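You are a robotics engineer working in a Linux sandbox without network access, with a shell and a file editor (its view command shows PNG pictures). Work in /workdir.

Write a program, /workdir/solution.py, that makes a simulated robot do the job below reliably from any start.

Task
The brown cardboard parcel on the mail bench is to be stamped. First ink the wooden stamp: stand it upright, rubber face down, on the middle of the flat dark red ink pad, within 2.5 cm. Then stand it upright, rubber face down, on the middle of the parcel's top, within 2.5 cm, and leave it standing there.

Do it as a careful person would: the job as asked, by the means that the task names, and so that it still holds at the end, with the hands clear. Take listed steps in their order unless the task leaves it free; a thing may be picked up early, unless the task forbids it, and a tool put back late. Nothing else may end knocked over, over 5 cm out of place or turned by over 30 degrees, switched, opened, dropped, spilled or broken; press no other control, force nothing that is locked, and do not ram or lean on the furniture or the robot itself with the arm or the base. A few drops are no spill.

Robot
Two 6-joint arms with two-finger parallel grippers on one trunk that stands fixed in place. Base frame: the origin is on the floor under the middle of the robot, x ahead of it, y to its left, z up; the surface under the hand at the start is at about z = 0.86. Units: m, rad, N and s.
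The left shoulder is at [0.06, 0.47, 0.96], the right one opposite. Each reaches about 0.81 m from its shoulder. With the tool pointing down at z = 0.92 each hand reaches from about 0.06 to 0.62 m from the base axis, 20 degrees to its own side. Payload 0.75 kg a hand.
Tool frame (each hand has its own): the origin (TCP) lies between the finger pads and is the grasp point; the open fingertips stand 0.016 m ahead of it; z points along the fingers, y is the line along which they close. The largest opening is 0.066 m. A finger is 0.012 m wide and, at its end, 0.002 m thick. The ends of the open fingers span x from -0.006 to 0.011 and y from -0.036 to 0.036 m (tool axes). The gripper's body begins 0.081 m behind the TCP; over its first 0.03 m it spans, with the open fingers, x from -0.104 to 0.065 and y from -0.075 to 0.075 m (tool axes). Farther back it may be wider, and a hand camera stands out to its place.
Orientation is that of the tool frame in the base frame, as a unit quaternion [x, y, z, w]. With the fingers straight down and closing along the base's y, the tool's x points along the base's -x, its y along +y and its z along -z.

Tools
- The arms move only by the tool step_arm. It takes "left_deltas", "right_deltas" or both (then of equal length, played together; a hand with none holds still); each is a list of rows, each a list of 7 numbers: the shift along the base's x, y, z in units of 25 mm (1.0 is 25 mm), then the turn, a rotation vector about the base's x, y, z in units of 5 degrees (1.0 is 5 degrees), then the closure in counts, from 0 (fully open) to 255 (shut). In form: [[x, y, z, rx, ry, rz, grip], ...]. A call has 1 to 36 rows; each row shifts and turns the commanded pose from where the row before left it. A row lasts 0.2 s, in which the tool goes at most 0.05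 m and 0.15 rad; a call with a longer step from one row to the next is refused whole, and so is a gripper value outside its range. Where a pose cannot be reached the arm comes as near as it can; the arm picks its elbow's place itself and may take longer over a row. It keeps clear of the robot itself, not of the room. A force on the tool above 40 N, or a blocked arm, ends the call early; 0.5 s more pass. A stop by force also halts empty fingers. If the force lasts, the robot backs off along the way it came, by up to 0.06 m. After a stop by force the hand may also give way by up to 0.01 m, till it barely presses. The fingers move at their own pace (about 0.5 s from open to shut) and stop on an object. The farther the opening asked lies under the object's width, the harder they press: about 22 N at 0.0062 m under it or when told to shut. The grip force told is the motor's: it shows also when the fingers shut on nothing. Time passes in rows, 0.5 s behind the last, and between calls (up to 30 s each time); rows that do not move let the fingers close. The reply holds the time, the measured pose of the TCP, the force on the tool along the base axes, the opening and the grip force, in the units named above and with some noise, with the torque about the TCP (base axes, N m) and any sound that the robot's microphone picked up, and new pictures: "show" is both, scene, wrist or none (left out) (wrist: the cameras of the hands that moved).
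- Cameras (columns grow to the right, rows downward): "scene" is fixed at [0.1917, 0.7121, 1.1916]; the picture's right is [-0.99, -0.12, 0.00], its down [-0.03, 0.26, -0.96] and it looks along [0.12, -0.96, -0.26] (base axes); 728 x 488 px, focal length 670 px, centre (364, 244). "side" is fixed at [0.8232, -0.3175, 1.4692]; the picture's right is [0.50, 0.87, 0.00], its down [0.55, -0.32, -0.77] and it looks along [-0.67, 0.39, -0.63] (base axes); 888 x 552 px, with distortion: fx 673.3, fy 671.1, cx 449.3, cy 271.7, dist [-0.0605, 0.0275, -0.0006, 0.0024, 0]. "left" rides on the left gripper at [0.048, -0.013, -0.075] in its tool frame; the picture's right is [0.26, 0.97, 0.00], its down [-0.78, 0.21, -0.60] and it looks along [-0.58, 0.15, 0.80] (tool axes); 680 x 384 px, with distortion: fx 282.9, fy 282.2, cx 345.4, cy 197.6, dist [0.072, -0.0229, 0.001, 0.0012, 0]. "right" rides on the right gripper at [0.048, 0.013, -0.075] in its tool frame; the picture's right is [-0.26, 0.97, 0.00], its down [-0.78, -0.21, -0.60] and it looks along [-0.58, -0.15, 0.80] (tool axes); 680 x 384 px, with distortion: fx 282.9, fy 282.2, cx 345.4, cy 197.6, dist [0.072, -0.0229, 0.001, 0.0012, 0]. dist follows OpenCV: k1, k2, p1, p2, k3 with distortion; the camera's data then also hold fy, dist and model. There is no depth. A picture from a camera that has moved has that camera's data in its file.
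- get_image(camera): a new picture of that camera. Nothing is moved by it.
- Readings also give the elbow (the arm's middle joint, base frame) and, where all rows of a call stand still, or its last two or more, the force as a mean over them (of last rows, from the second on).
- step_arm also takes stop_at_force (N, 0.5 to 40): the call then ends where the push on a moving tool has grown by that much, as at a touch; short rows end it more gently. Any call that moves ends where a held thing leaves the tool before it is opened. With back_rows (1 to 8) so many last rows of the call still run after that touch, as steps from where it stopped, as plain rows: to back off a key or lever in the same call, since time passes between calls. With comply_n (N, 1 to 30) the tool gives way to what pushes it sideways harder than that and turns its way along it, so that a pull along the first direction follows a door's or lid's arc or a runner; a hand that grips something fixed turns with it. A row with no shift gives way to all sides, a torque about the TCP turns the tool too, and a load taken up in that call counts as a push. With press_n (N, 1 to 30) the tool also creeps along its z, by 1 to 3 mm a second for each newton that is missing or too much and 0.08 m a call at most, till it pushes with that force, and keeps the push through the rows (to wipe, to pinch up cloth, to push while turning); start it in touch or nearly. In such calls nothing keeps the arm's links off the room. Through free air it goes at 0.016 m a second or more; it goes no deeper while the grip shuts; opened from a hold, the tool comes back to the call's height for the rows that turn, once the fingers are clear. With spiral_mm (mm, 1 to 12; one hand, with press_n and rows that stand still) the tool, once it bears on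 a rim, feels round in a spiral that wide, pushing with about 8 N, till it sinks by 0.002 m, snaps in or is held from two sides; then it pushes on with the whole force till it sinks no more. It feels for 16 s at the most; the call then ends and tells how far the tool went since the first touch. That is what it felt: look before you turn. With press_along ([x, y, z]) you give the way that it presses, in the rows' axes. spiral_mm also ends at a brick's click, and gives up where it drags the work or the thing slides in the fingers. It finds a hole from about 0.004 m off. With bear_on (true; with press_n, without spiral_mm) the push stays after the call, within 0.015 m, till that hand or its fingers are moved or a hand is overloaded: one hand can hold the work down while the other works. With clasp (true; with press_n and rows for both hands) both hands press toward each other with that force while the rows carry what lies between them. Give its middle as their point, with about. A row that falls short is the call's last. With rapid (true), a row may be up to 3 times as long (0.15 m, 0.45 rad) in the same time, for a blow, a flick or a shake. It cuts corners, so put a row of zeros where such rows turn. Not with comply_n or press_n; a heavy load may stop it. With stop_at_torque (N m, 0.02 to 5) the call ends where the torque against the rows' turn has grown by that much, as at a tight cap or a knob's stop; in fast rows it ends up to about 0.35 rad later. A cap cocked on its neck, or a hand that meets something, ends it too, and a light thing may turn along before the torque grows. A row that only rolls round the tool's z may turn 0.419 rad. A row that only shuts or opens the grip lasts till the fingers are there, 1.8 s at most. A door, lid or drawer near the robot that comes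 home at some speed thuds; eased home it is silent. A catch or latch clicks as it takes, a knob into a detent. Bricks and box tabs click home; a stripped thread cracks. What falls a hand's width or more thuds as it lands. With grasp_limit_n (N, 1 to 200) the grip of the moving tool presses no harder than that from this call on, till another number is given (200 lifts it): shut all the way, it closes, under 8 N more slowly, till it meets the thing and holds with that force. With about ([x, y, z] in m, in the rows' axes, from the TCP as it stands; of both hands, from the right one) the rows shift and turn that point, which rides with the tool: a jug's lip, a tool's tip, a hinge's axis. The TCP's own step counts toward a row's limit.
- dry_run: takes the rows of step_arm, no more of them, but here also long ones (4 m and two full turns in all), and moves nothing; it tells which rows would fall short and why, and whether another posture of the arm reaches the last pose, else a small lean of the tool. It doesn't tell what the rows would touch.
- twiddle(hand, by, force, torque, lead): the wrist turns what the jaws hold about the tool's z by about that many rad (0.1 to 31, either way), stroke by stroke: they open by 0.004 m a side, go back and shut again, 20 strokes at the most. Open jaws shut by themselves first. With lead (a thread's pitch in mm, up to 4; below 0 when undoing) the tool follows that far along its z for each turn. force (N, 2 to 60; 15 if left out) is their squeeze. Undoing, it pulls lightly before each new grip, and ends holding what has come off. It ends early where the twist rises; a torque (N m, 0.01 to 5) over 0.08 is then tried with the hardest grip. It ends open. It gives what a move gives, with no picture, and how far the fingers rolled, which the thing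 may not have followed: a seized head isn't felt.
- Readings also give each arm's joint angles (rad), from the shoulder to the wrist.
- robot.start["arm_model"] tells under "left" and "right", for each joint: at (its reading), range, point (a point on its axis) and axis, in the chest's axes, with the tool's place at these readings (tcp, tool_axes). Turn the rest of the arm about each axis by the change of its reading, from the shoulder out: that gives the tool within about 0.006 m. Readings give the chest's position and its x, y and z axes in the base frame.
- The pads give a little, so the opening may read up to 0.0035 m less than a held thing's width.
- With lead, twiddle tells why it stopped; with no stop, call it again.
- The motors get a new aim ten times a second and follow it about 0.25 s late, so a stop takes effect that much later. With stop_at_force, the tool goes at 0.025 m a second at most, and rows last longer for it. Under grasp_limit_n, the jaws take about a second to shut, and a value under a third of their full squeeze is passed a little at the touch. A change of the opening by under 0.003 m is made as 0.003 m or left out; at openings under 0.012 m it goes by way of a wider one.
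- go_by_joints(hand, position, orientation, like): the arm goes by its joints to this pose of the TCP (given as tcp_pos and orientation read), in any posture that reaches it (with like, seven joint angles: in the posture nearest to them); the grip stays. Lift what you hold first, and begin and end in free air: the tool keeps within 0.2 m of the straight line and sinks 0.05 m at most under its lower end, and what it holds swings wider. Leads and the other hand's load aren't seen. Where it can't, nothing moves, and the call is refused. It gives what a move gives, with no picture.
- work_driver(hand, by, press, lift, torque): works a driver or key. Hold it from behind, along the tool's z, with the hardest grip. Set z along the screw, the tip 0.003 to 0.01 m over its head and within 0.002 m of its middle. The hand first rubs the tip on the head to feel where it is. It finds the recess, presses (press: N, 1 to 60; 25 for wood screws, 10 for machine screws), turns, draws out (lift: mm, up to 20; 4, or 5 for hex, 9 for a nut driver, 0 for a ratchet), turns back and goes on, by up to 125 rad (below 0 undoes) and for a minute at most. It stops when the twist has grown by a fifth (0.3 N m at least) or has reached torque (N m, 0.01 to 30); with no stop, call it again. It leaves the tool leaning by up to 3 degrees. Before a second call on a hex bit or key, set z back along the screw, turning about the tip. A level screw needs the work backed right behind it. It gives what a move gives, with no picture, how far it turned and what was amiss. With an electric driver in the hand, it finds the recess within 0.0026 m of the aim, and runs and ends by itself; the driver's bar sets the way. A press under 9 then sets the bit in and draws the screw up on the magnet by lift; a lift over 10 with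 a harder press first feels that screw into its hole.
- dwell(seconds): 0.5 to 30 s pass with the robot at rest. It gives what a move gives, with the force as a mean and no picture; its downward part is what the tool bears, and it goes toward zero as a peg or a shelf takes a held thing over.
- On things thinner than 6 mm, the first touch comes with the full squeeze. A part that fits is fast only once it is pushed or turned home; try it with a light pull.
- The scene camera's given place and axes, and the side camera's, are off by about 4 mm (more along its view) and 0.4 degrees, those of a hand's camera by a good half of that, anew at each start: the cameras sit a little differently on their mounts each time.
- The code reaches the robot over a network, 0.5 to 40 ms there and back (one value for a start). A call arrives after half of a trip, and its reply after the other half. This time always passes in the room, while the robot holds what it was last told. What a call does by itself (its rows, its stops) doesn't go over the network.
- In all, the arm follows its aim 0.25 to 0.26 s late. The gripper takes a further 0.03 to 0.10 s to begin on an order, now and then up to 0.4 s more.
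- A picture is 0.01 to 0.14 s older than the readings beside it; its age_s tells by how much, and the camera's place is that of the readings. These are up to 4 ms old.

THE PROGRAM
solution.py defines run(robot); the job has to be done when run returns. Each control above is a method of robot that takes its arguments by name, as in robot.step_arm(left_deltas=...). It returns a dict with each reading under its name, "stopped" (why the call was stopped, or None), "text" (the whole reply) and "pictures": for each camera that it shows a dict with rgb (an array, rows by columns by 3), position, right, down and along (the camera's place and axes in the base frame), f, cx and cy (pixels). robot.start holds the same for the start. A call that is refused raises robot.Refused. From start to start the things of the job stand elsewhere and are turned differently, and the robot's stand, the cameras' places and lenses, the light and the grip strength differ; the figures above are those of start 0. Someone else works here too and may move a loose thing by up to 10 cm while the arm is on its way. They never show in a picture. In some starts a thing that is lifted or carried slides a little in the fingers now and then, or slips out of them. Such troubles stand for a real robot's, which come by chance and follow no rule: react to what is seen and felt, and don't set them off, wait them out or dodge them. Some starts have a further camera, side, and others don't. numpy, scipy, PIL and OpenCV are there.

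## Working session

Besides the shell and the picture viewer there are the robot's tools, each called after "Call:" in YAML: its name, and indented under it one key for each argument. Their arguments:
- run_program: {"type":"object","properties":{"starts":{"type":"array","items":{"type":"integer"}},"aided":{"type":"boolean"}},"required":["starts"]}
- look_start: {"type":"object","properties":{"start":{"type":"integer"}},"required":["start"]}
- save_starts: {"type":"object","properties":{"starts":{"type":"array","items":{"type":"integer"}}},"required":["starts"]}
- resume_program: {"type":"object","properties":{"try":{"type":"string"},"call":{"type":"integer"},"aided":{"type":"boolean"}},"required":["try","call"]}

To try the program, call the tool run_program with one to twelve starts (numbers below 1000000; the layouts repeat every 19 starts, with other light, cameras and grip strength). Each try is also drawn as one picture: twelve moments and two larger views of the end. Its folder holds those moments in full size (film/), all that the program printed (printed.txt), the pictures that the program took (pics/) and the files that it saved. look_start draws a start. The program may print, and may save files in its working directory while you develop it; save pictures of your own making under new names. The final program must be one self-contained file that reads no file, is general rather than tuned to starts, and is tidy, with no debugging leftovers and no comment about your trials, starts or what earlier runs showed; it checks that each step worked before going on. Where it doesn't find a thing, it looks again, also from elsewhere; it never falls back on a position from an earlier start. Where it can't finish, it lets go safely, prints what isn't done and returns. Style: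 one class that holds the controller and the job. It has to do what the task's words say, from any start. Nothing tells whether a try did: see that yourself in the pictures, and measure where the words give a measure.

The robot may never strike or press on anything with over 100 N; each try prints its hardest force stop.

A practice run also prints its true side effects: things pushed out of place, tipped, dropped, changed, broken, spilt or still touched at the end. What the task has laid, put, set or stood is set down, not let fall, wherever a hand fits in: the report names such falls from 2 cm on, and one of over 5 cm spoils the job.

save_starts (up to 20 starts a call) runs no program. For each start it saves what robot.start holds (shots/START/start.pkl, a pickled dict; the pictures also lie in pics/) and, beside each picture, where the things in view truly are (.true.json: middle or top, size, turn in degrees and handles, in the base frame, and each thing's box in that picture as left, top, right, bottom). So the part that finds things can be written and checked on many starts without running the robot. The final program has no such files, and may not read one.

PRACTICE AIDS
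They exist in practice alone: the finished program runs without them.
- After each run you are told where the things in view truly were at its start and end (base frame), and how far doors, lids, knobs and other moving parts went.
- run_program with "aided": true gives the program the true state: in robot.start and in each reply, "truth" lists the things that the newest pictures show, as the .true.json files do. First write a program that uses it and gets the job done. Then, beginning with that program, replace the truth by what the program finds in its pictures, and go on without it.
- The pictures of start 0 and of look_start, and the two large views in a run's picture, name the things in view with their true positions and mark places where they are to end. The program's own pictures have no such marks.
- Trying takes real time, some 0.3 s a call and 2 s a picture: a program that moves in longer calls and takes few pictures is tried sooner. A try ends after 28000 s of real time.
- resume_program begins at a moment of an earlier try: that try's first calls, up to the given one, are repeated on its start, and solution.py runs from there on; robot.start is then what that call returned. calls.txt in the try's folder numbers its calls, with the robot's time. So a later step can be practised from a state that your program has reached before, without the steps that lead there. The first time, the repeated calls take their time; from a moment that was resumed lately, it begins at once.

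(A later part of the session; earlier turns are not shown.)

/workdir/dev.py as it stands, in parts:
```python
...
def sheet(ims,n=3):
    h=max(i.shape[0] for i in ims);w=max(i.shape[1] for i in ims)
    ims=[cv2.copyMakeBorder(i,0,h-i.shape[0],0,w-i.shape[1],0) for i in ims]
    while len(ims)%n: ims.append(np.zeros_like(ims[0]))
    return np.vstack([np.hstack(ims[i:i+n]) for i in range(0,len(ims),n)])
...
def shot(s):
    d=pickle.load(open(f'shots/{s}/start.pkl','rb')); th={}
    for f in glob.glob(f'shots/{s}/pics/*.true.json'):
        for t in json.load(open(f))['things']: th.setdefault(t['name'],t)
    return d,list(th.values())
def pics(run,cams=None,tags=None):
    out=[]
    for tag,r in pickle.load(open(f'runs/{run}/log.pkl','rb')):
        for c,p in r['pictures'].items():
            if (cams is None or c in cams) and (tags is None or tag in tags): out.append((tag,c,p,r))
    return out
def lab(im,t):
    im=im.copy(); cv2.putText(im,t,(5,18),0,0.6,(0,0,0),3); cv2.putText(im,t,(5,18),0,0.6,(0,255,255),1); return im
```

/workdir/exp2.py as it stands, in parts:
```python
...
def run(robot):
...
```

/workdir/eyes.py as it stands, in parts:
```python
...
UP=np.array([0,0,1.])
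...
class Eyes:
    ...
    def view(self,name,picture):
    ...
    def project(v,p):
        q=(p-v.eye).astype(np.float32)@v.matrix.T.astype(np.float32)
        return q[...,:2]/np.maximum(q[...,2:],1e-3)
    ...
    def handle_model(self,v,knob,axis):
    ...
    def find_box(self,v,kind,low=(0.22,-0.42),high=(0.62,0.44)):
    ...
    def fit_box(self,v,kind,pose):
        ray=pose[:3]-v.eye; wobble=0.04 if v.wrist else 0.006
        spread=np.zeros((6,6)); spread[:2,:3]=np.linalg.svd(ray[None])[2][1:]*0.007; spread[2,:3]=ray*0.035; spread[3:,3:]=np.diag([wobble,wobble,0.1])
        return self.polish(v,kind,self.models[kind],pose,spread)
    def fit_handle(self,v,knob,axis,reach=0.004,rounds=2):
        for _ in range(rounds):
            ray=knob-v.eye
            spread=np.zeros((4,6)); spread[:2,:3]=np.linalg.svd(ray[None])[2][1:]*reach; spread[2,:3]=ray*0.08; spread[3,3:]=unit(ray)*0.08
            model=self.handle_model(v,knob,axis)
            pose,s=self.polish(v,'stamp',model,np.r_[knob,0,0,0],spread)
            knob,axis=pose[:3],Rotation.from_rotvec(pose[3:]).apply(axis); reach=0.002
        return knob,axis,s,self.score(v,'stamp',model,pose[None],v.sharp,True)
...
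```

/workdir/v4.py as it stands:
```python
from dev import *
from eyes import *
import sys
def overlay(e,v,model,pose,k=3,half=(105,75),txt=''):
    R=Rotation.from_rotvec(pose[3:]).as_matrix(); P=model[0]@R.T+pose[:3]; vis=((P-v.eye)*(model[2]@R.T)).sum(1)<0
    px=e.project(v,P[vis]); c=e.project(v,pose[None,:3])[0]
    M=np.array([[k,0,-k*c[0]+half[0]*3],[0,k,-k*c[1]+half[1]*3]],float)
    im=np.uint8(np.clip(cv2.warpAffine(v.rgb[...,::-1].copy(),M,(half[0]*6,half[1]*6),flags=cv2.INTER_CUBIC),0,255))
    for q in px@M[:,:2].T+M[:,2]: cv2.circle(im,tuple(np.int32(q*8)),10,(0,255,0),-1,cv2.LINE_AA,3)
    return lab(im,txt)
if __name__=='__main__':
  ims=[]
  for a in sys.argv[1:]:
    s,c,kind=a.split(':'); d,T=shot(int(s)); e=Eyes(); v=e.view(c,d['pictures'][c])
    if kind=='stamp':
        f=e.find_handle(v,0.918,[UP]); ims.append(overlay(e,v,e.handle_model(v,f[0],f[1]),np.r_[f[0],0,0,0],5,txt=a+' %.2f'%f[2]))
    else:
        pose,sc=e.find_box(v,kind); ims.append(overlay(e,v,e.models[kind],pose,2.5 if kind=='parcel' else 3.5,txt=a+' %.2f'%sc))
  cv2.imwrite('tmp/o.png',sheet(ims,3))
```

View /workdir/tmp/o.png

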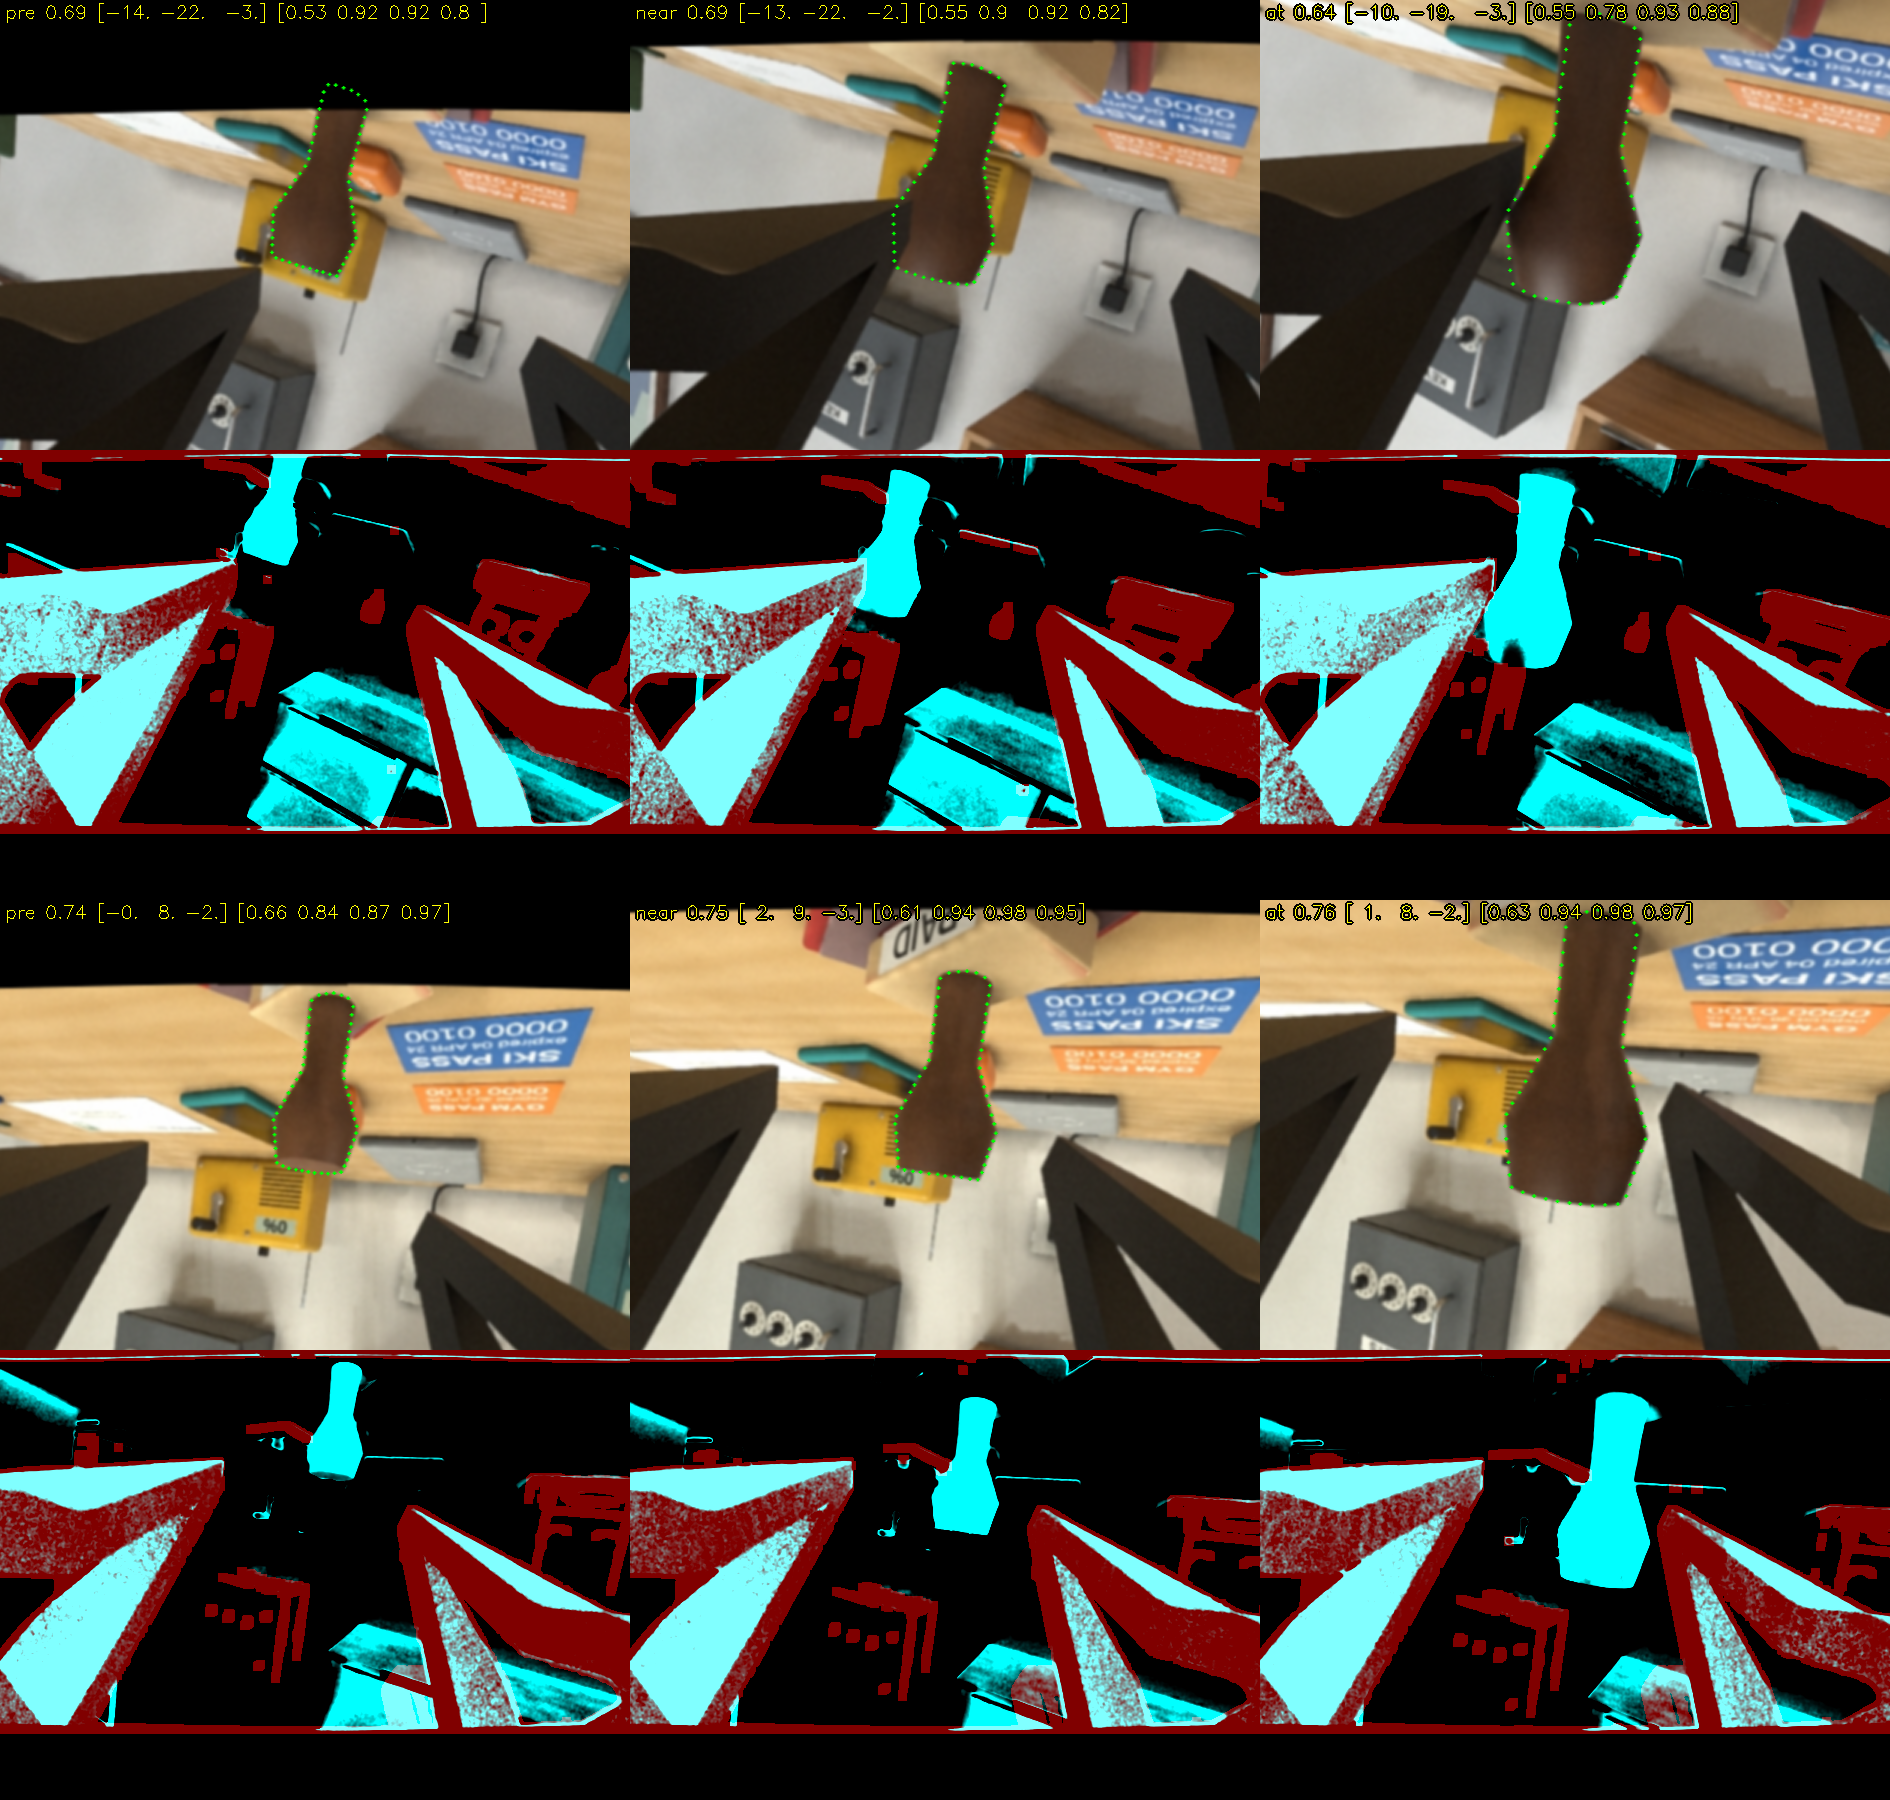

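```bash
cd /workdir && python - <<'E'
s=open('eyes.py').read()
s=s.replace("spread[2,:3]=ray*0.035;","spread[2,:3]=ray*(0.035 if v.wrist else 0.018);")
open('eyes.py','w').write(s)
E
cat > v6.py <<'E'
from v4 import *
ims=[]
def ov(e,v,items,c,k,txt):
    c=e.project(v,c[None])[0]; M=np.array([[k,0,-k*c[0]+240],[0,k,-k*c[1]+180]],float)
    im=np.uint8(np.clip(cv2.warpAffine(v.rgb[...,::-1].copy(),M,(480,360),flags=cv2.INTER_CUBIC),0,255))
    for model,pose in items:
        R=Rotation.from_rotvec(pose[3:]).as_matrix(); P=model[0]@R.T+pose[:3]; vis=((P-v.eye)*(model[2]@R.T)).sum(1)<0
        for q in e.project(v,P[vis])@M[:,:2].T+M[:,2]: cv2.circle(im,tuple(np.int32(q*8)),7,(0,255,0),-1,cv2.LINE_AA,3)
    return lab(im,txt)
if __name__=='__main__':
  for run in('008_start0','008_start3','008_start18'):
    e=Eyes()
    for tag,c,p,r in pics(run,None,['start']): e.view(c,p)
    for tag,c,p,r in pics(run,None,['hover']):
        T={t['name']:t for t in r['truth']}
        if 'paid stamp' not in T: continue
        if c in('left','right') and r[c+'_opening']<0.05: continue
        X=np.array(T['paid stamp']['centre'])+[0,0,0.022]; kind='parcel' if X[2]>1.0 else 'pad'
        v=e.view(c,p); f=e.find_box(v,kind)
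        k,a,s,full=e.fit_handle(v,X,UP,0.012,3)
        items=[(e.handle_model(v,k,a),np.r_[k,0,0,0])]+([(e.models[kind],f[0])] if f else [])
        ims.append(ov(e,v,items,X-[0,0,0.05],2.2,f'{run[4:]} {c} box {f[1] if f else -1:.2f} st {s:.2f} kn {full[3][0]:.2f}'))
  cv2.imwrite('tmp/o.png',sheet(ims,4))
E
OMP_NUM_THREADS=1 python v6.py
```

```text
(no output)
```

View /workdir/tmp/o.png

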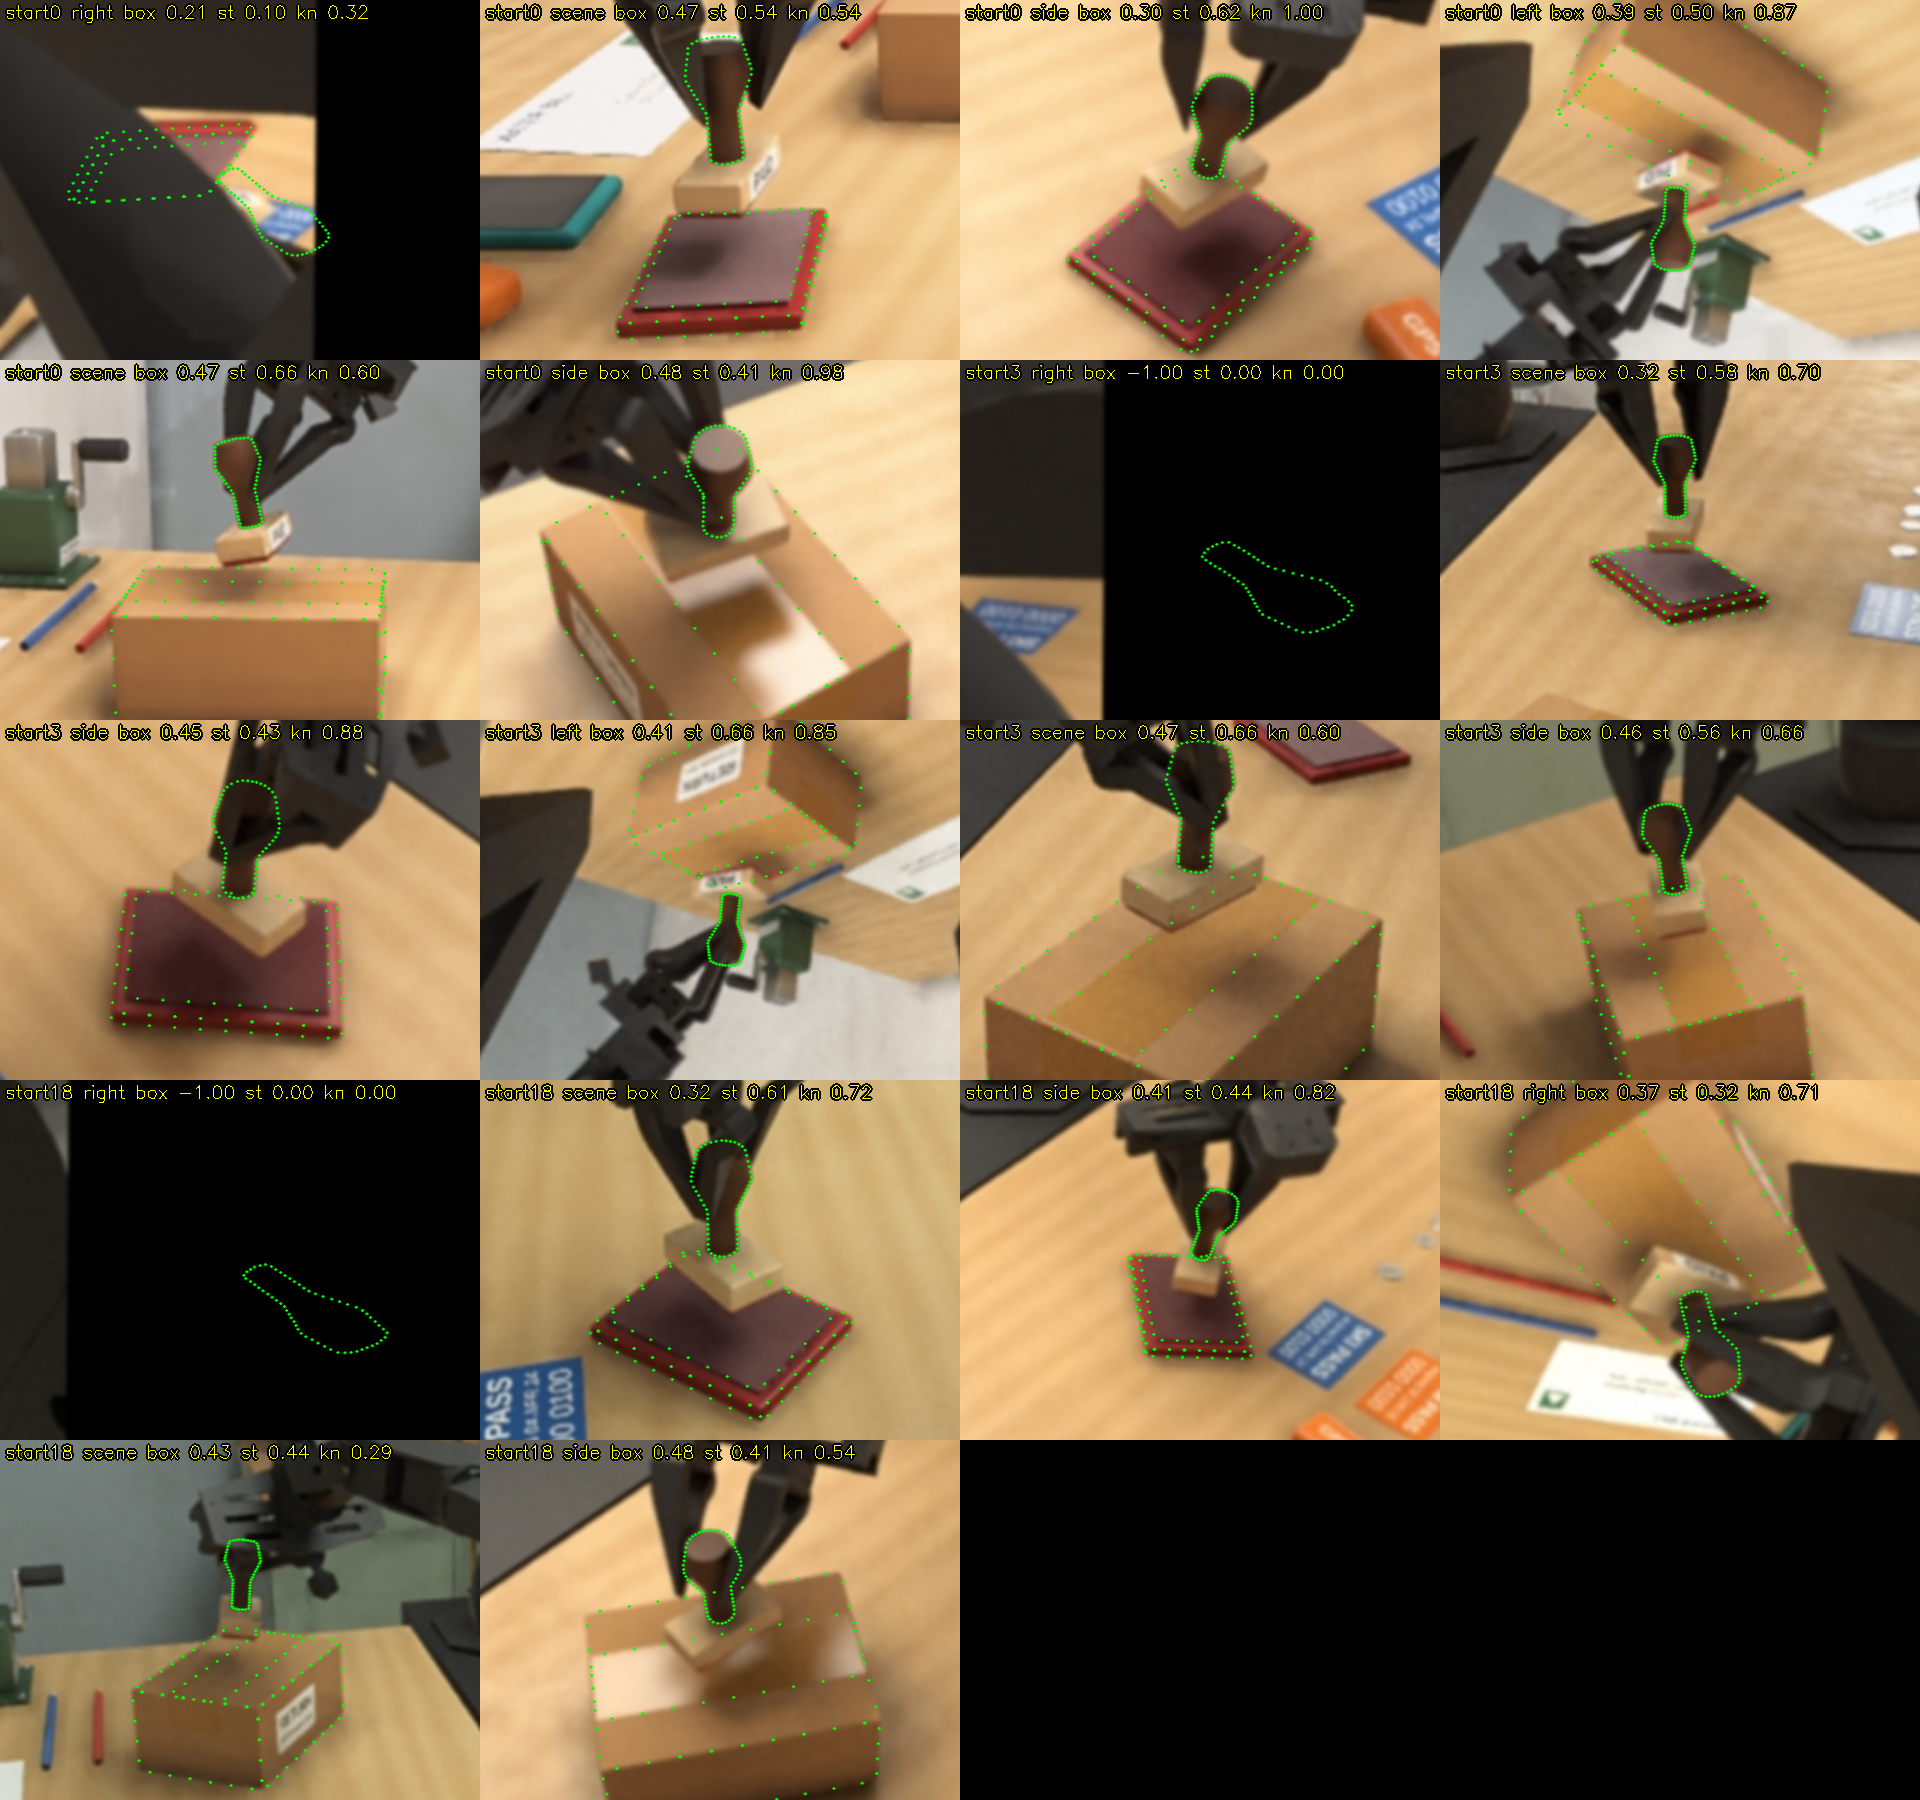

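```bash
cd /workdir && cat > core.py <<'E'
"""Ink the wooden stamp on the pad, then stand it on the middle of the parcel."""
from types import SimpleNamespace

import cv2
import numpy as np
from scipy.spatial.transform import Rotation

HANDS = ('left', 'right')
UP = np.array([0.0, 0.0, 1.0])

# The things, in metres. A box is its body and the patch on top of it (felt, tape).
BENCH = 0.86
BOXES = {'pad': ((0.11, 0.08, 0.008), (0.098, 0.068, 0.012)),
         'parcel': ((0.16, 0.11, 0.07), (0.16, 0.0455, 0.07))}
HANDLE = ((0.018, 0.0071), (0.0406, 0.0071), (0.058, 0.0145), (0.072, 0.0117))  # height, radius
KNOB = 0.058  # height of the handle's widest ring, where it is gripped
WORK_AREA = ((0.18, -0.42), (0.62, 0.44))
LOOKOUTS = ((0.38, 0.18), (0.40, -0.14), (0.40, 0.02), (0.28, 0.05), (0.50, 0.05), (0.38, 0.32), (0.40, -0.30))

# A fit counts as evidence by how far its score exceeds the first number; a find needs the second in sum.
EVIDENCE = {'pad': (0.18, 0.12), 'parcel': (0.22, 0.12), 'stamp': (0.36, 0.24)}

GRIP_POINT = np.array([0.002, 0.0, -0.004])  # the knob's place in the tool frame
STRETCH = 0.601  # longest distance from shoulder to wrist that is commanded
TRAVEL_HEIGHT = 1.10
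TOLERANCE = 0.018  # accepted distance of the stamp from the middle of its target


def ramp(x, low, high):
    return np.clip((x - low) / (high - low), 0, 1)


def unit(v):
    return v / np.linalg.norm(v, axis=-1, keepdims=True)


def across(v):
    """Two unit vectors that make a right-handed frame with the direction v."""
    first = np.linalg.svd(v[None])[2][1]
    return np.array([first, np.cross(unit(v), first)])


def top_of(kind):
    return BENCH + BOXES[kind][1][2]


class StampJob:
    """Perception, arm control and the job.

    A hand's pose is (x, y, z, swing, roll, tilt). With swing and roll at zero the hand lies in the
    upright plane of its arm, and tilt leans the fingers outward from straight down.
    A step that did not work raises RuntimeError; the job then recovers and looks anew.
    """

    def __init__(self, robot):
        self.robot = robot
        self.reply = robot.start
        self.rng = np.random.default_rng(0)
        self.fixed = [name for name in robot.start['pictures'] if name not in HANDS]
        self.wood, self.fingers = {}, {}
        self.models = {kind: self.box_model(kind) for kind in BOXES}
        self.shoulder = {}
        for hand in HANDS:
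            arm = robot.start['arm_model'][hand]
            shoulder, elbow, wrist = np.array(arm['point'])[[1, 3, 5]]
            self.shoulder[hand] = shoulder + robot.start['chest position']
            self.hand_length = np.linalg.norm(wrist - arm['tcp'])
        self.command = {hand: self.measured(hand) for hand in HANDS}
        self.grip = dict.fromkeys(HANDS, 0)
        self.things = {}
        self.origin = None
        self.inked = False

    # Pictures

    def look(self, cameras):
        return [self.view(name, self.robot.get_image(camera=name)['pictures'][name]) for name in cameras]

    def view(self, name, picture):
        """Turn a picture into colour and edge maps, with colours taken relative to the bench's."""
        lens = np.array([[picture['f'], 0, picture['cx']], [0, picture.get('fy', picture['f']), picture['cy']], [0, 0, 1]])
        rgb = cv2.undistort(picture['rgb'], lens, np.array(picture.get('dist', np.zeros(5)), float))
        rgb = cv2.GaussianBlur(rgb.astype(np.float32), (0, 0), 0.9)
        axes = np.array([picture['right'], picture['down'], picture['along']])
        view = SimpleNamespace(name=name, on_hand=name in HANDS, eye=np.array(picture['position']), matrix=lens @ axes)
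        if name not in self.wood:
            bench = self.grid((0.23, -0.35), (0.5, 0.4), 0.01, BENCH)
            colours = self.sample(rgb, self.project(view, bench)).reshape(-1, 3)
            self.wood[name] = np.median(colours[(colours[:, 0] > 90) & (colours[:, 0] > 1.1 * colours[:, 2])], 0)

        r, g, b = cv2.split(np.log((rgb + 4) / (self.wood[name] + 4)))
        light, red, yellow = (r + g + b) / 3, r - g, g - b
        view.colour = {
            'pad': ramp(-yellow, 0.12, 0.22) * ramp(red + 0.3 * light, -0.16, -0.08) * ramp(-light, 0, 0.15),
            'parcel': (ramp(red - 0.25 * light, 0.02, 0.1) * ramp(red, 0.38, 0.28) * ramp(light, -1.4, -1.1)
                       * ramp(yellow, -0.15, -0.08) * ramp(yellow, 0.55, 0.4)),
            'stamp': (ramp(-light - 2 * np.maximum(yellow, 0), 0.35, 0.6) * ramp(yellow, -0.28, -0.2)
                      * ramp(red + 0.07 * view.on_hand, -0.02, 0.06) * ramp(red, 0.5, 0.38))}

        # The robot is dark grey; what it hides counts neither for nor against a fit.
        blank = rgb.max(2) < 22
        if view.on_hand and name not in self.fingers:
            dark = np.uint8((light < -0.7) & (red < 0.12) & (yellow < -0.02) | blank)
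            labels = cv2.connectedComponents(cv2.morphologyEx(dark, cv2.MORPH_OPEN, np.ones((3, 3))))[1]
            self.fingers[name] = labels == np.bincount(labels.ravel())[1:].argmax() + 1
        grey = (light < -0.7) & (red + 0.07 * view.on_hand < -0.03) & (yellow < -0.05)
        hidden = np.float32(grey | blank | self.fingers.get(name, False))
        view.known = 1 - cv2.dilate(cv2.erode(hidden, np.ones((3, 3))), np.ones((9, 9)))

        # Edges as the cosine and sine of twice their direction, scaled to the local contrast.
        r, g, b = cv2.split(rgb / self.wood[name])
        channels = np.dstack([(r + g + b) / 3, 1.5 * (r - g), 1.5 * (g - b)])
        gx, gy = (cv2.Sobel(channels, -1, i, 1 - i, scale=1 / 8) for i in (1, 0))
        xx, yy, xy = (gx * gx).sum(2), (gy * gy).sum(2), (gx * gy).sum(2)
        contrast = cv2.dilate(xx + yy, np.ones((5, 5))) + 0.015 ** 2
        view.sharp = np.dstack([(xx - yy) / contrast, 2 * xy / contrast, np.ones_like(xx)]) * view.known[..., None]
        view.soft = cv2.GaussianBlur(view.sharp, (0, 0), 2.5) * np.float32([2, 2, 1])
        return view

    @staticmethod
    def grid(low, high, step, height):
        x, y = np.mgrid[low[0]:high[0]:step, low[1]:high[1]:step]
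        return np.dstack([x, y, np.full_like(x, height)])

    @staticmethod
    def project(view, points):
        rays = np.float32(points - view.eye) @ np.float32(view.matrix.T)
        return rays[..., :2] / np.maximum(rays[..., 2:], 1e-3)

    @staticmethod
    def sample(image, pixels):
        return cv2.remap(image, pixels, None, cv2.INTER_LINEAR)

    # Fitting outlines. A model is points, their tangents, their faces' normals and whether they bound the body.

    @staticmethod
    def box_model(kind):
        """The edges of a box, about the middle of its top."""
        body, patch = np.array(BOXES[kind])
        x, y, z = np.eye(3)
        faces = [(n * body / 2 + z * (body[2] / 2 - patch[2]), a * body / 2, np.cross(n, a) * body / 2, n, 1)
                 for n, a in ((z, x), (x, y), (-x, y), (y, x), (-y, x))]
        faces.append((0 * z, x * patch / 2, y * patch / 2, z, 0))
        rows = []
        for centre, a, b, normal, bounds in faces:
            for out, along in ((a, b), (b, -a), (-a, -b), (-b, a)):
                count = max(1, round(18 * np.linalg.norm(along) / body[0]))
                steps = (2 * np.arange(count) + 1) / count - 1
                rows += [(centre + out + along * step, unit(along), normal, bounds) for step in steps]
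        return [np.array(column) for column in zip(*rows)]

    @staticmethod
    def handle_model(view, knob, axis):
        """The outline of the stamp's handle as this view would show it, about the knob."""
        depth, ahead, plane = np.linalg.norm(knob - view.eye), unit(knob - view.eye), across(knob - view.eye)
        angles = np.linspace(0, 2 * np.pi, 24, endpoint=False)
        circle = np.c_[np.cos(angles), np.sin(angles)] @ across(axis)
        rings = np.array([(height - KNOB) * axis + radius * circle for height, radius in HANDLE])
        flat = np.int32(np.round(rings @ plane.T * (depth / (depth + rings @ ahead))[..., None] * 4000 + 250))
        mask = np.zeros((500, 500), np.uint8)
        for pair in zip(flat, flat[1:]):
            cv2.fillConvexPoly(mask, cv2.convexHull(np.vstack(pair)), 1)
        line = (cv2.findContours(mask, cv2.RETR_EXTERNAL, cv2.CHAIN_APPROX_NONE)[0][0][:, 0] - 250) / 4000 @ plane
        picks = np.arange(60) * len(line) // 60
        tangents = unit(np.roll(line, -5, 0) - np.roll(line, 5, 0))
        return line[picks], tangents[picks], np.tile(-ahead, (60, 1)), np.ones(60)

    def score(self, view, kind, model, poses, edges):
        """How well the model, at each pose (place, rotation vector), lies on edges and encloses its colour."""
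        points, tangents, normals, bounds = model
        turn = Rotation.from_rotvec(poses[:, 3:]).as_matrix().transpose(0, 2, 1)
        world = points @ turn + poses[:, None, :3]
        facing = ramp(-(unit(world - view.eye) * (normals @ turn)).sum(2), 0.02, 0.12)
        pixels = self.project(view, world)
        way = self.project(view, world + 0.002 * tangents @ turn) - pixels
        dx, dy = np.moveaxis(way / (np.linalg.norm(way, axis=2, keepdims=True) + 1e-6), 2, 0)
        cos, sin, known = cv2.split(self.sample(edges, pixels))
        edge = cos * (dy * dy - dx * dx) - sin * 2 * dx * dy
        inside, outside = (self.sample(view.colour[kind], pixels + side * np.dstack([dy, -dx])) for side in (2.5, -2.5))
        rim = known * bounds * (inside - outside)
        merit = 0.6 * edge + 0.4 * rim if kind == 'stamp' else 0.7 * edge + 0.3 * rim + 0.15 * known * inside
        return (facing * merit).sum(1) / ((facing * (0.35 + 0.65 * known)).sum(1) + 1e-6) - 0.15 * (kind != 'stamp')

    def polish(self, view, kind, model, pose, sideways, depth, turns):
        """Refine a pose by sampling: across the line of sight, along it (as a share) and by the given turns."""
        ray = pose[:3] - view.eye
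        spread = np.block([[across(ray) * sideways, np.zeros((2, 3))], [ray * depth, np.zeros(3)], [0 * turns, turns]])
        mean, cov = np.zeros(len(spread)), np.eye(len(spread)) / 2
        for step in range(14):
            trials = self.rng.multivariate_normal(mean, cov, 150)
            scores = self.score(view, kind, model, pose + trials @ spread, view.soft if step < 3 else view.sharp)
            best = trials[np.argsort(0.005 * (trials ** 2).sum(1) - scores)[:20]]
            cov = 0.3 * cov + 0.7 * (best - mean).T @ (best - mean) / len(best)
            mean = best.mean(0)
        pose = pose + mean @ spread
        return pose, self.score(view, kind, model, pose[None], view.sharp)[0]

    def fit_box(self, view, kind, pose):
        wobble, depth = (0.04, 0.035) if view.on_hand else (0.006, 0.018)
        pose, score = self.polish(view, kind, self.models[kind], pose, 0.007, depth, np.diag([wobble, wobble, 0.1]))
        axis = Rotation.from_rotvec(pose[3:]).apply([1, 0, 0])
        return SimpleNamespace(view=view, place=pose[:3], axis=axis, score=score)

    def fit_handle(self, view, knob, axis, doubt=0.004):
        for sideways in (doubt, 0.003, 0.002):
            model = self.handle_model(view, knob, axis)
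            turns = 0.08 * unit(knob - view.eye)[None]
            pose, score = self.polish(view, 'stamp', model, np.r_[knob, 0, 0, 0], sideways, 0.06, turns)
            knob, axis = pose[:3], Rotation.from_rotvec(pose[3:]).apply(axis)
        return SimpleNamespace(view=view, place=knob, axis=axis, score=score)

    def tinted(self, view, kind, height, width, step):
        """A grid over the bench at this height, and the share of the thing's colour seen around each point."""
        grid = self.grid(*WORK_AREA, step, height)
        pixels, window = self.project(view, grid), (int(width / step) | 1,) * 2
        tint, known = (cv2.blur(self.sample(image, pixels), window) for image in (view.colour[kind] * view.known, view.known))
        return grid, tint / (0.8 * known + 0.2)

    def seek_box(self, view, kind):
        grid, tint = self.tinted(view, kind, top_of(kind), 0.9 * BOXES[kind][0][1], 0.008)
        places = grid[(tint > 0.2) & (grid[..., 0] > 0.22)]
        if not len(places):
            return []
        poses = np.array([[*place, 0, 0, yaw] for place in places for yaw in np.radians(np.arange(-90, 90, 10))])
        sparse = [column[::3] for column in self.models[kind]]
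        rough = [self.score(view, kind, sparse, part, view.soft) for part in np.array_split(poses, len(poses) // 2000 + 1)]
        poses = poses[np.argsort(-np.concatenate(rough))[:1500]]
        scores = self.score(view, kind, self.models[kind], poses, view.soft)
        fits = []
        for _ in range(4):
            pose = poses[scores.argmax()]
            fits.append(self.fit_box(view, kind, pose))
            scores[(np.linalg.norm(poses[:, :3] - pose[:3], axis=1) < 0.02) & (abs(np.sin(poses[:, 5] - pose[5])) < 0.3)] = -9
        return [max(fits, key=lambda fit: fit.score)]

    def seek_handle(self, view, height, axes):
        grid, tint = self.tinted(view, 'stamp', height, 0.016, 0.003)
        labels = cv2.connectedComponents(np.uint8(tint > 0.45))[1]
        guesses = []
        for label in np.argsort(-np.bincount(labels.ravel())[1:])[:12] + 1:
            places = grid[labels == label]
            places = places[::len(places) // 1000 + 1]
            for axis in axes:
                model = self.handle_model(view, places.mean(0), axis)
                scores = self.score(view, 'stamp', model, np.c_[places, 0 * places], view.soft)
                guesses.append((scores.max(), places[scores.argmax()], axis))
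        guesses.sort(key=lambda guess: -guess[0])
        fits = [self.fit_handle(view, place, axis) for _, place, axis in guesses[:3]]
        return sorted(fits, key=lambda fit: fit.score)[-1:]

    # Putting views together

    @staticmethod
    def certainty(fit, place):
        """The inverse covariance of a fitted place, given how well its camera's own place is known."""
        ray = place - fit.view.eye
        along = np.outer(unit(ray), unit(ray))
        sideways = 0.005 + (0.045 if fit.view.on_hand else 0.005) * np.linalg.norm(ray)
        return (np.eye(3) - along) / sideways ** 2 + along / (0.005 + 0.03 * np.linalg.norm(ray)) ** 2

    def agree(self, kind, fits, height):
        """The place at this height that the fits support best, with those fits and their summed evidence."""
        fits = [fit for fit in fits if fit.score > EVIDENCE[kind][0]]
        best = SimpleNamespace(evidence=0)
        if not fits:
            return best
        evidence = np.array([fit.score - EVIDENCE[kind][0] for fit in fits])
        certainty = np.array([self.certainty(fit, fit.place) for fit in fits])
        places = np.array([fit.place for fit in fits])
        for weights in np.eye(len(fits)):
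            for _ in range(4):
                pull = np.einsum('n,nij,nj->i', weights, certainty, places - height * UP)
                place = np.r_[np.linalg.solve(np.tensordot(weights, certainty, 1)[:2, :2], pull[:2]), height]
                misfit = np.einsum('ni,nij,nj->n', places - place, certainty, places - place)
                weights = evidence * np.exp(-np.minimum(misfit, 200) / 16)
            if weights.sum() > best.evidence:
                best = SimpleNamespace(place=place, axis=fits[weights.argmax()].axis, evidence=weights.sum(),
                                       fits=[fit for fit, off in zip(fits, misfit) if off < 20])
        return best

    def locate(self, kind, views):
        """Update what is known of a thing from these views; False if they do not show it."""
        if kind == 'stamp':
            found = max(self.stamp_guesses(views), key=lambda guess: guess.evidence)
        else:
            found = self.agree(kind, [fit for view in views for fit in self.seek_box(view, kind)], top_of(kind))
        if found.evidence < EVIDENCE[kind][1]:
            return False
        self.things[kind] = found
        return True

    def stamp_guesses(self, views):
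        """The stamp as standing or lying, on the bench, the pad or the parcel."""
        lying = [np.array([np.cos(angle), np.sin(angle), 0]) for angle in np.radians(np.arange(0, 360, 24))]
        for upright, axes, rise in ((True, [UP], KNOB), (False, lying, HANDLE[2][1])):
            for level in (BENCH, top_of('parcel')):
                fits = [fit for view in views for fit in self.seek_handle(view, level + rise, axes)]
                guess = self.agree('stamp', [fit for fit in fits if (fit.axis[2] > 0.94) == upright], level + rise)
                if guess.evidence:
                    on, floor = self.support(guess.place)
                    guess = self.agree('stamp', guess.fits, floor + rise)
                    guess.on, guess.upright = on, upright
                yield guess

    def outside(self, kind, points):
        """How far points lie outside a box's footprint (negative within)."""
        box = self.things[kind]
        along = unit(box.axis[:2])
        local = (points[..., :2] - box.place[:2]) @ np.array([along, [-along[1], along[0]]]).T
        return (abs(local) - np.array(BOXES[kind][0][:2]) / 2).max(-1)

    def support(self, place):
        """What lies under a place (None for the bench), and the height of its top."""
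        for kind in ('parcel', 'pad'):
            if self.outside(kind, place) < 0:
                return kind, top_of(kind)
        return None, BENCH

    def offset(self, kind, handles, guess, doubt):
        """The stamp's foot as seen from the middle of a box's top, or None if no view shows both.

        Within one view the camera's own error cancels, so each fixes the offset across its line of sight.
        """
        pairs = [(box, handle) for box in self.things[kind].fits for handle in handles if handle.view is box.view]
        if not pairs:
            return None
        feet = [handle.place - KNOB * handle.axis for _, handle in pairs]
        planes = np.array([across(foot - box.view.eye) for foot, (box, _) in zip(feet, pairs)])
        seen = np.einsum('nij,nj->ni', planes, [foot - box.place for foot, (box, _) in zip(feet, pairs)])
        prior, offset = np.diag(1 / np.square(doubt)), guess
        for noise in (0.012, 0.008, 0.005, 0.003, 0.003):
            weights = 1 / (noise ** 2 + ((seen - planes @ offset) ** 2).sum(1) / 4)
            matrix = prior + np.einsum('n,nij,nik->jk', weights, planes, planes)
            offset = np.linalg.solve(matrix, prior @ guess + np.einsum('n,nij,ni->j', weights, planes, seen))
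        return offset

    def search(self, hands, views, success, lookouts=LOOKOUTS):
        """Add views from further places until success(views) holds."""
        views = list(views)
        for point in lookouts:
            if success(views):
                return True
            for hand in hands:
                self.aim(hand, np.r_[point[:2], BENCH + 0.04])
            views += self.look(hands)
        return success(views)

    def survey(self, views):
        """Find all three things; a box that is hidden for now keeps its last seen place."""
        for kind in BOXES:
            if kind in self.things:
                self.locate(kind, views)
            elif not self.search(HANDS, views, lambda seen: self.locate(kind, seen)):
                raise RuntimeError(f'the {kind} was not found')
        if not self.search(HANDS, views, lambda seen: self.locate('stamp', seen)):
            raise RuntimeError('the stamp was not found')

    # Arms

    def heading(self, hand, place):
        x, y = place[:2] - self.shoulder[hand][:2]
        return np.arctan2(y, x)

    def rotation(self, hand, pose):
        return Rotation.from_euler('ZXY', [self.heading(hand, pose) + pose[3], pose[4], np.pi - pose[5]])

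    def measured(self, hand):
        place = np.array(self.reply[hand + '_tcp_pos'])
        turn = Rotation.from_euler('z', -self.heading(hand, place)) * Rotation.from_quat(self.reply[hand + '_orientation'])
        return np.r_[place, (turn * Rotation.from_euler('y', np.pi)).as_euler('ZXY') * [1, 1, -1]]

    def slack(self, hand, pose):
        """How much farther the arm could stretch at this pose."""
        wrist = pose[:3] - self.hand_length * self.rotation(hand, pose).apply(UP)
        return STRETCH - np.linalg.norm(wrist - self.shoulder[hand])

    def within_reach(self, hand, pose):
        """The pose, drawn toward the shoulder as far as is needed to reach it."""
        inward = np.r_[unit(self.shoulder[hand][:2] - pose[:2]), 0, 0, 0, 0]
        for _ in range(4):
            pose = pose + inward * max(0, -self.slack(hand, pose))
        return pose

    def grasp_pose(self, hand, knob, angles, standoff=0.0):
        pose = np.r_[knob, angles]
        return np.r_[knob - self.rotation(hand, pose).apply(GRIP_POINT + standoff * UP), angles]

    def holding(self, hand):
        return self.grip[hand] > 0 and self.reply[hand + '_opening'] > 0.01

    def move(self, hand, *goals, pace=0.025, rest=2):
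        """Command the hand along straight lines through the goals, by at most pace metres a row."""
        path = [self.command[hand]]
        for goal in goals:
            start, goal = path[-1], self.within_reach(hand, goal)
            turn = abs(goal[3:] - start[3:]).sum() + abs(self.heading(hand, goal) - self.heading(hand, start))
            count = int(np.ceil(max(1, np.linalg.norm(goal[:3] - start[:3]) / pace, turn / 0.09)))
            path += [self.within_reach(hand, pose) for pose in np.linspace(start, goal, count + 1)[1:]]
        path += path[-1:] * rest
        rows = []
        for a, b in zip(path, path[1:]):
            turn = (self.rotation(hand, b) * self.rotation(hand, a).inv()).as_rotvec(degrees=True)
            rows.append([*((b - a)[:3] / 0.025).tolist(), *(turn / 5).tolist(), self.grip[hand]])
        for first in range(0, len(rows), 36):
            self.reply = self.robot.step_arm(**{hand + '_deltas': rows[first:first + 36]}, show='none')
            if self.reply['stopped'] or any('out of reach' in key for key in self.reply):
                self.command[hand] = self.measured(hand)
                raise RuntimeError(f'the {hand} arm stopped early ({self.reply["stopped"] or "out of reach"})')
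        self.command[hand] = path[-1]

    def settle(self, hand, goal, within=0.0015, pace=0.012):
        """Bring the measured place to the goal; the soft joints rest short of what is commanded."""
        goal = self.within_reach(hand, goal)
        for attempt in range(7):
            error = goal[:3] - self.measured(hand)[:3]
            if attempt and np.linalg.norm(error) < within:
                break
            self.move(hand, np.r_[self.command[hand][:3] + error, goal[3:]], pace=pace, rest=1)

    def set_grip(self, hand, closure):
        self.grip[hand] = closure
        self.move(hand, self.command[hand], rest=4)

    def travel(self, hand, goal):
        """Go to a pose over the top of everything on the bench."""
        ends = [np.r_[pose[:2], max(pose[2], TRAVEL_HEIGHT), pose[3:]] for pose in (self.command[hand], goal)]
        self.move(hand, *ends, goal)

    def rest_pose(self, hand):
        x, y, z = self.shoulder[hand]
        return np.array([x + 0.2, y - 0.1 * np.sign(y), z + 0.17, 0, 0, 0])

    def park(self, hand):
        if not np.allclose(self.command[hand], self.rest_pose(hand)):
            self.travel(hand, self.rest_pose(hand))

    def reset(self, hand):
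        """From free air, go to the rest pose by the joints, which makes the commanded pose exactly known."""
        pose = self.rest_pose(hand)
        self.reply = self.robot.go_by_joints(hand=hand, position=pose[:3].tolist(), like=self.reply[hand + '_joint angles'],
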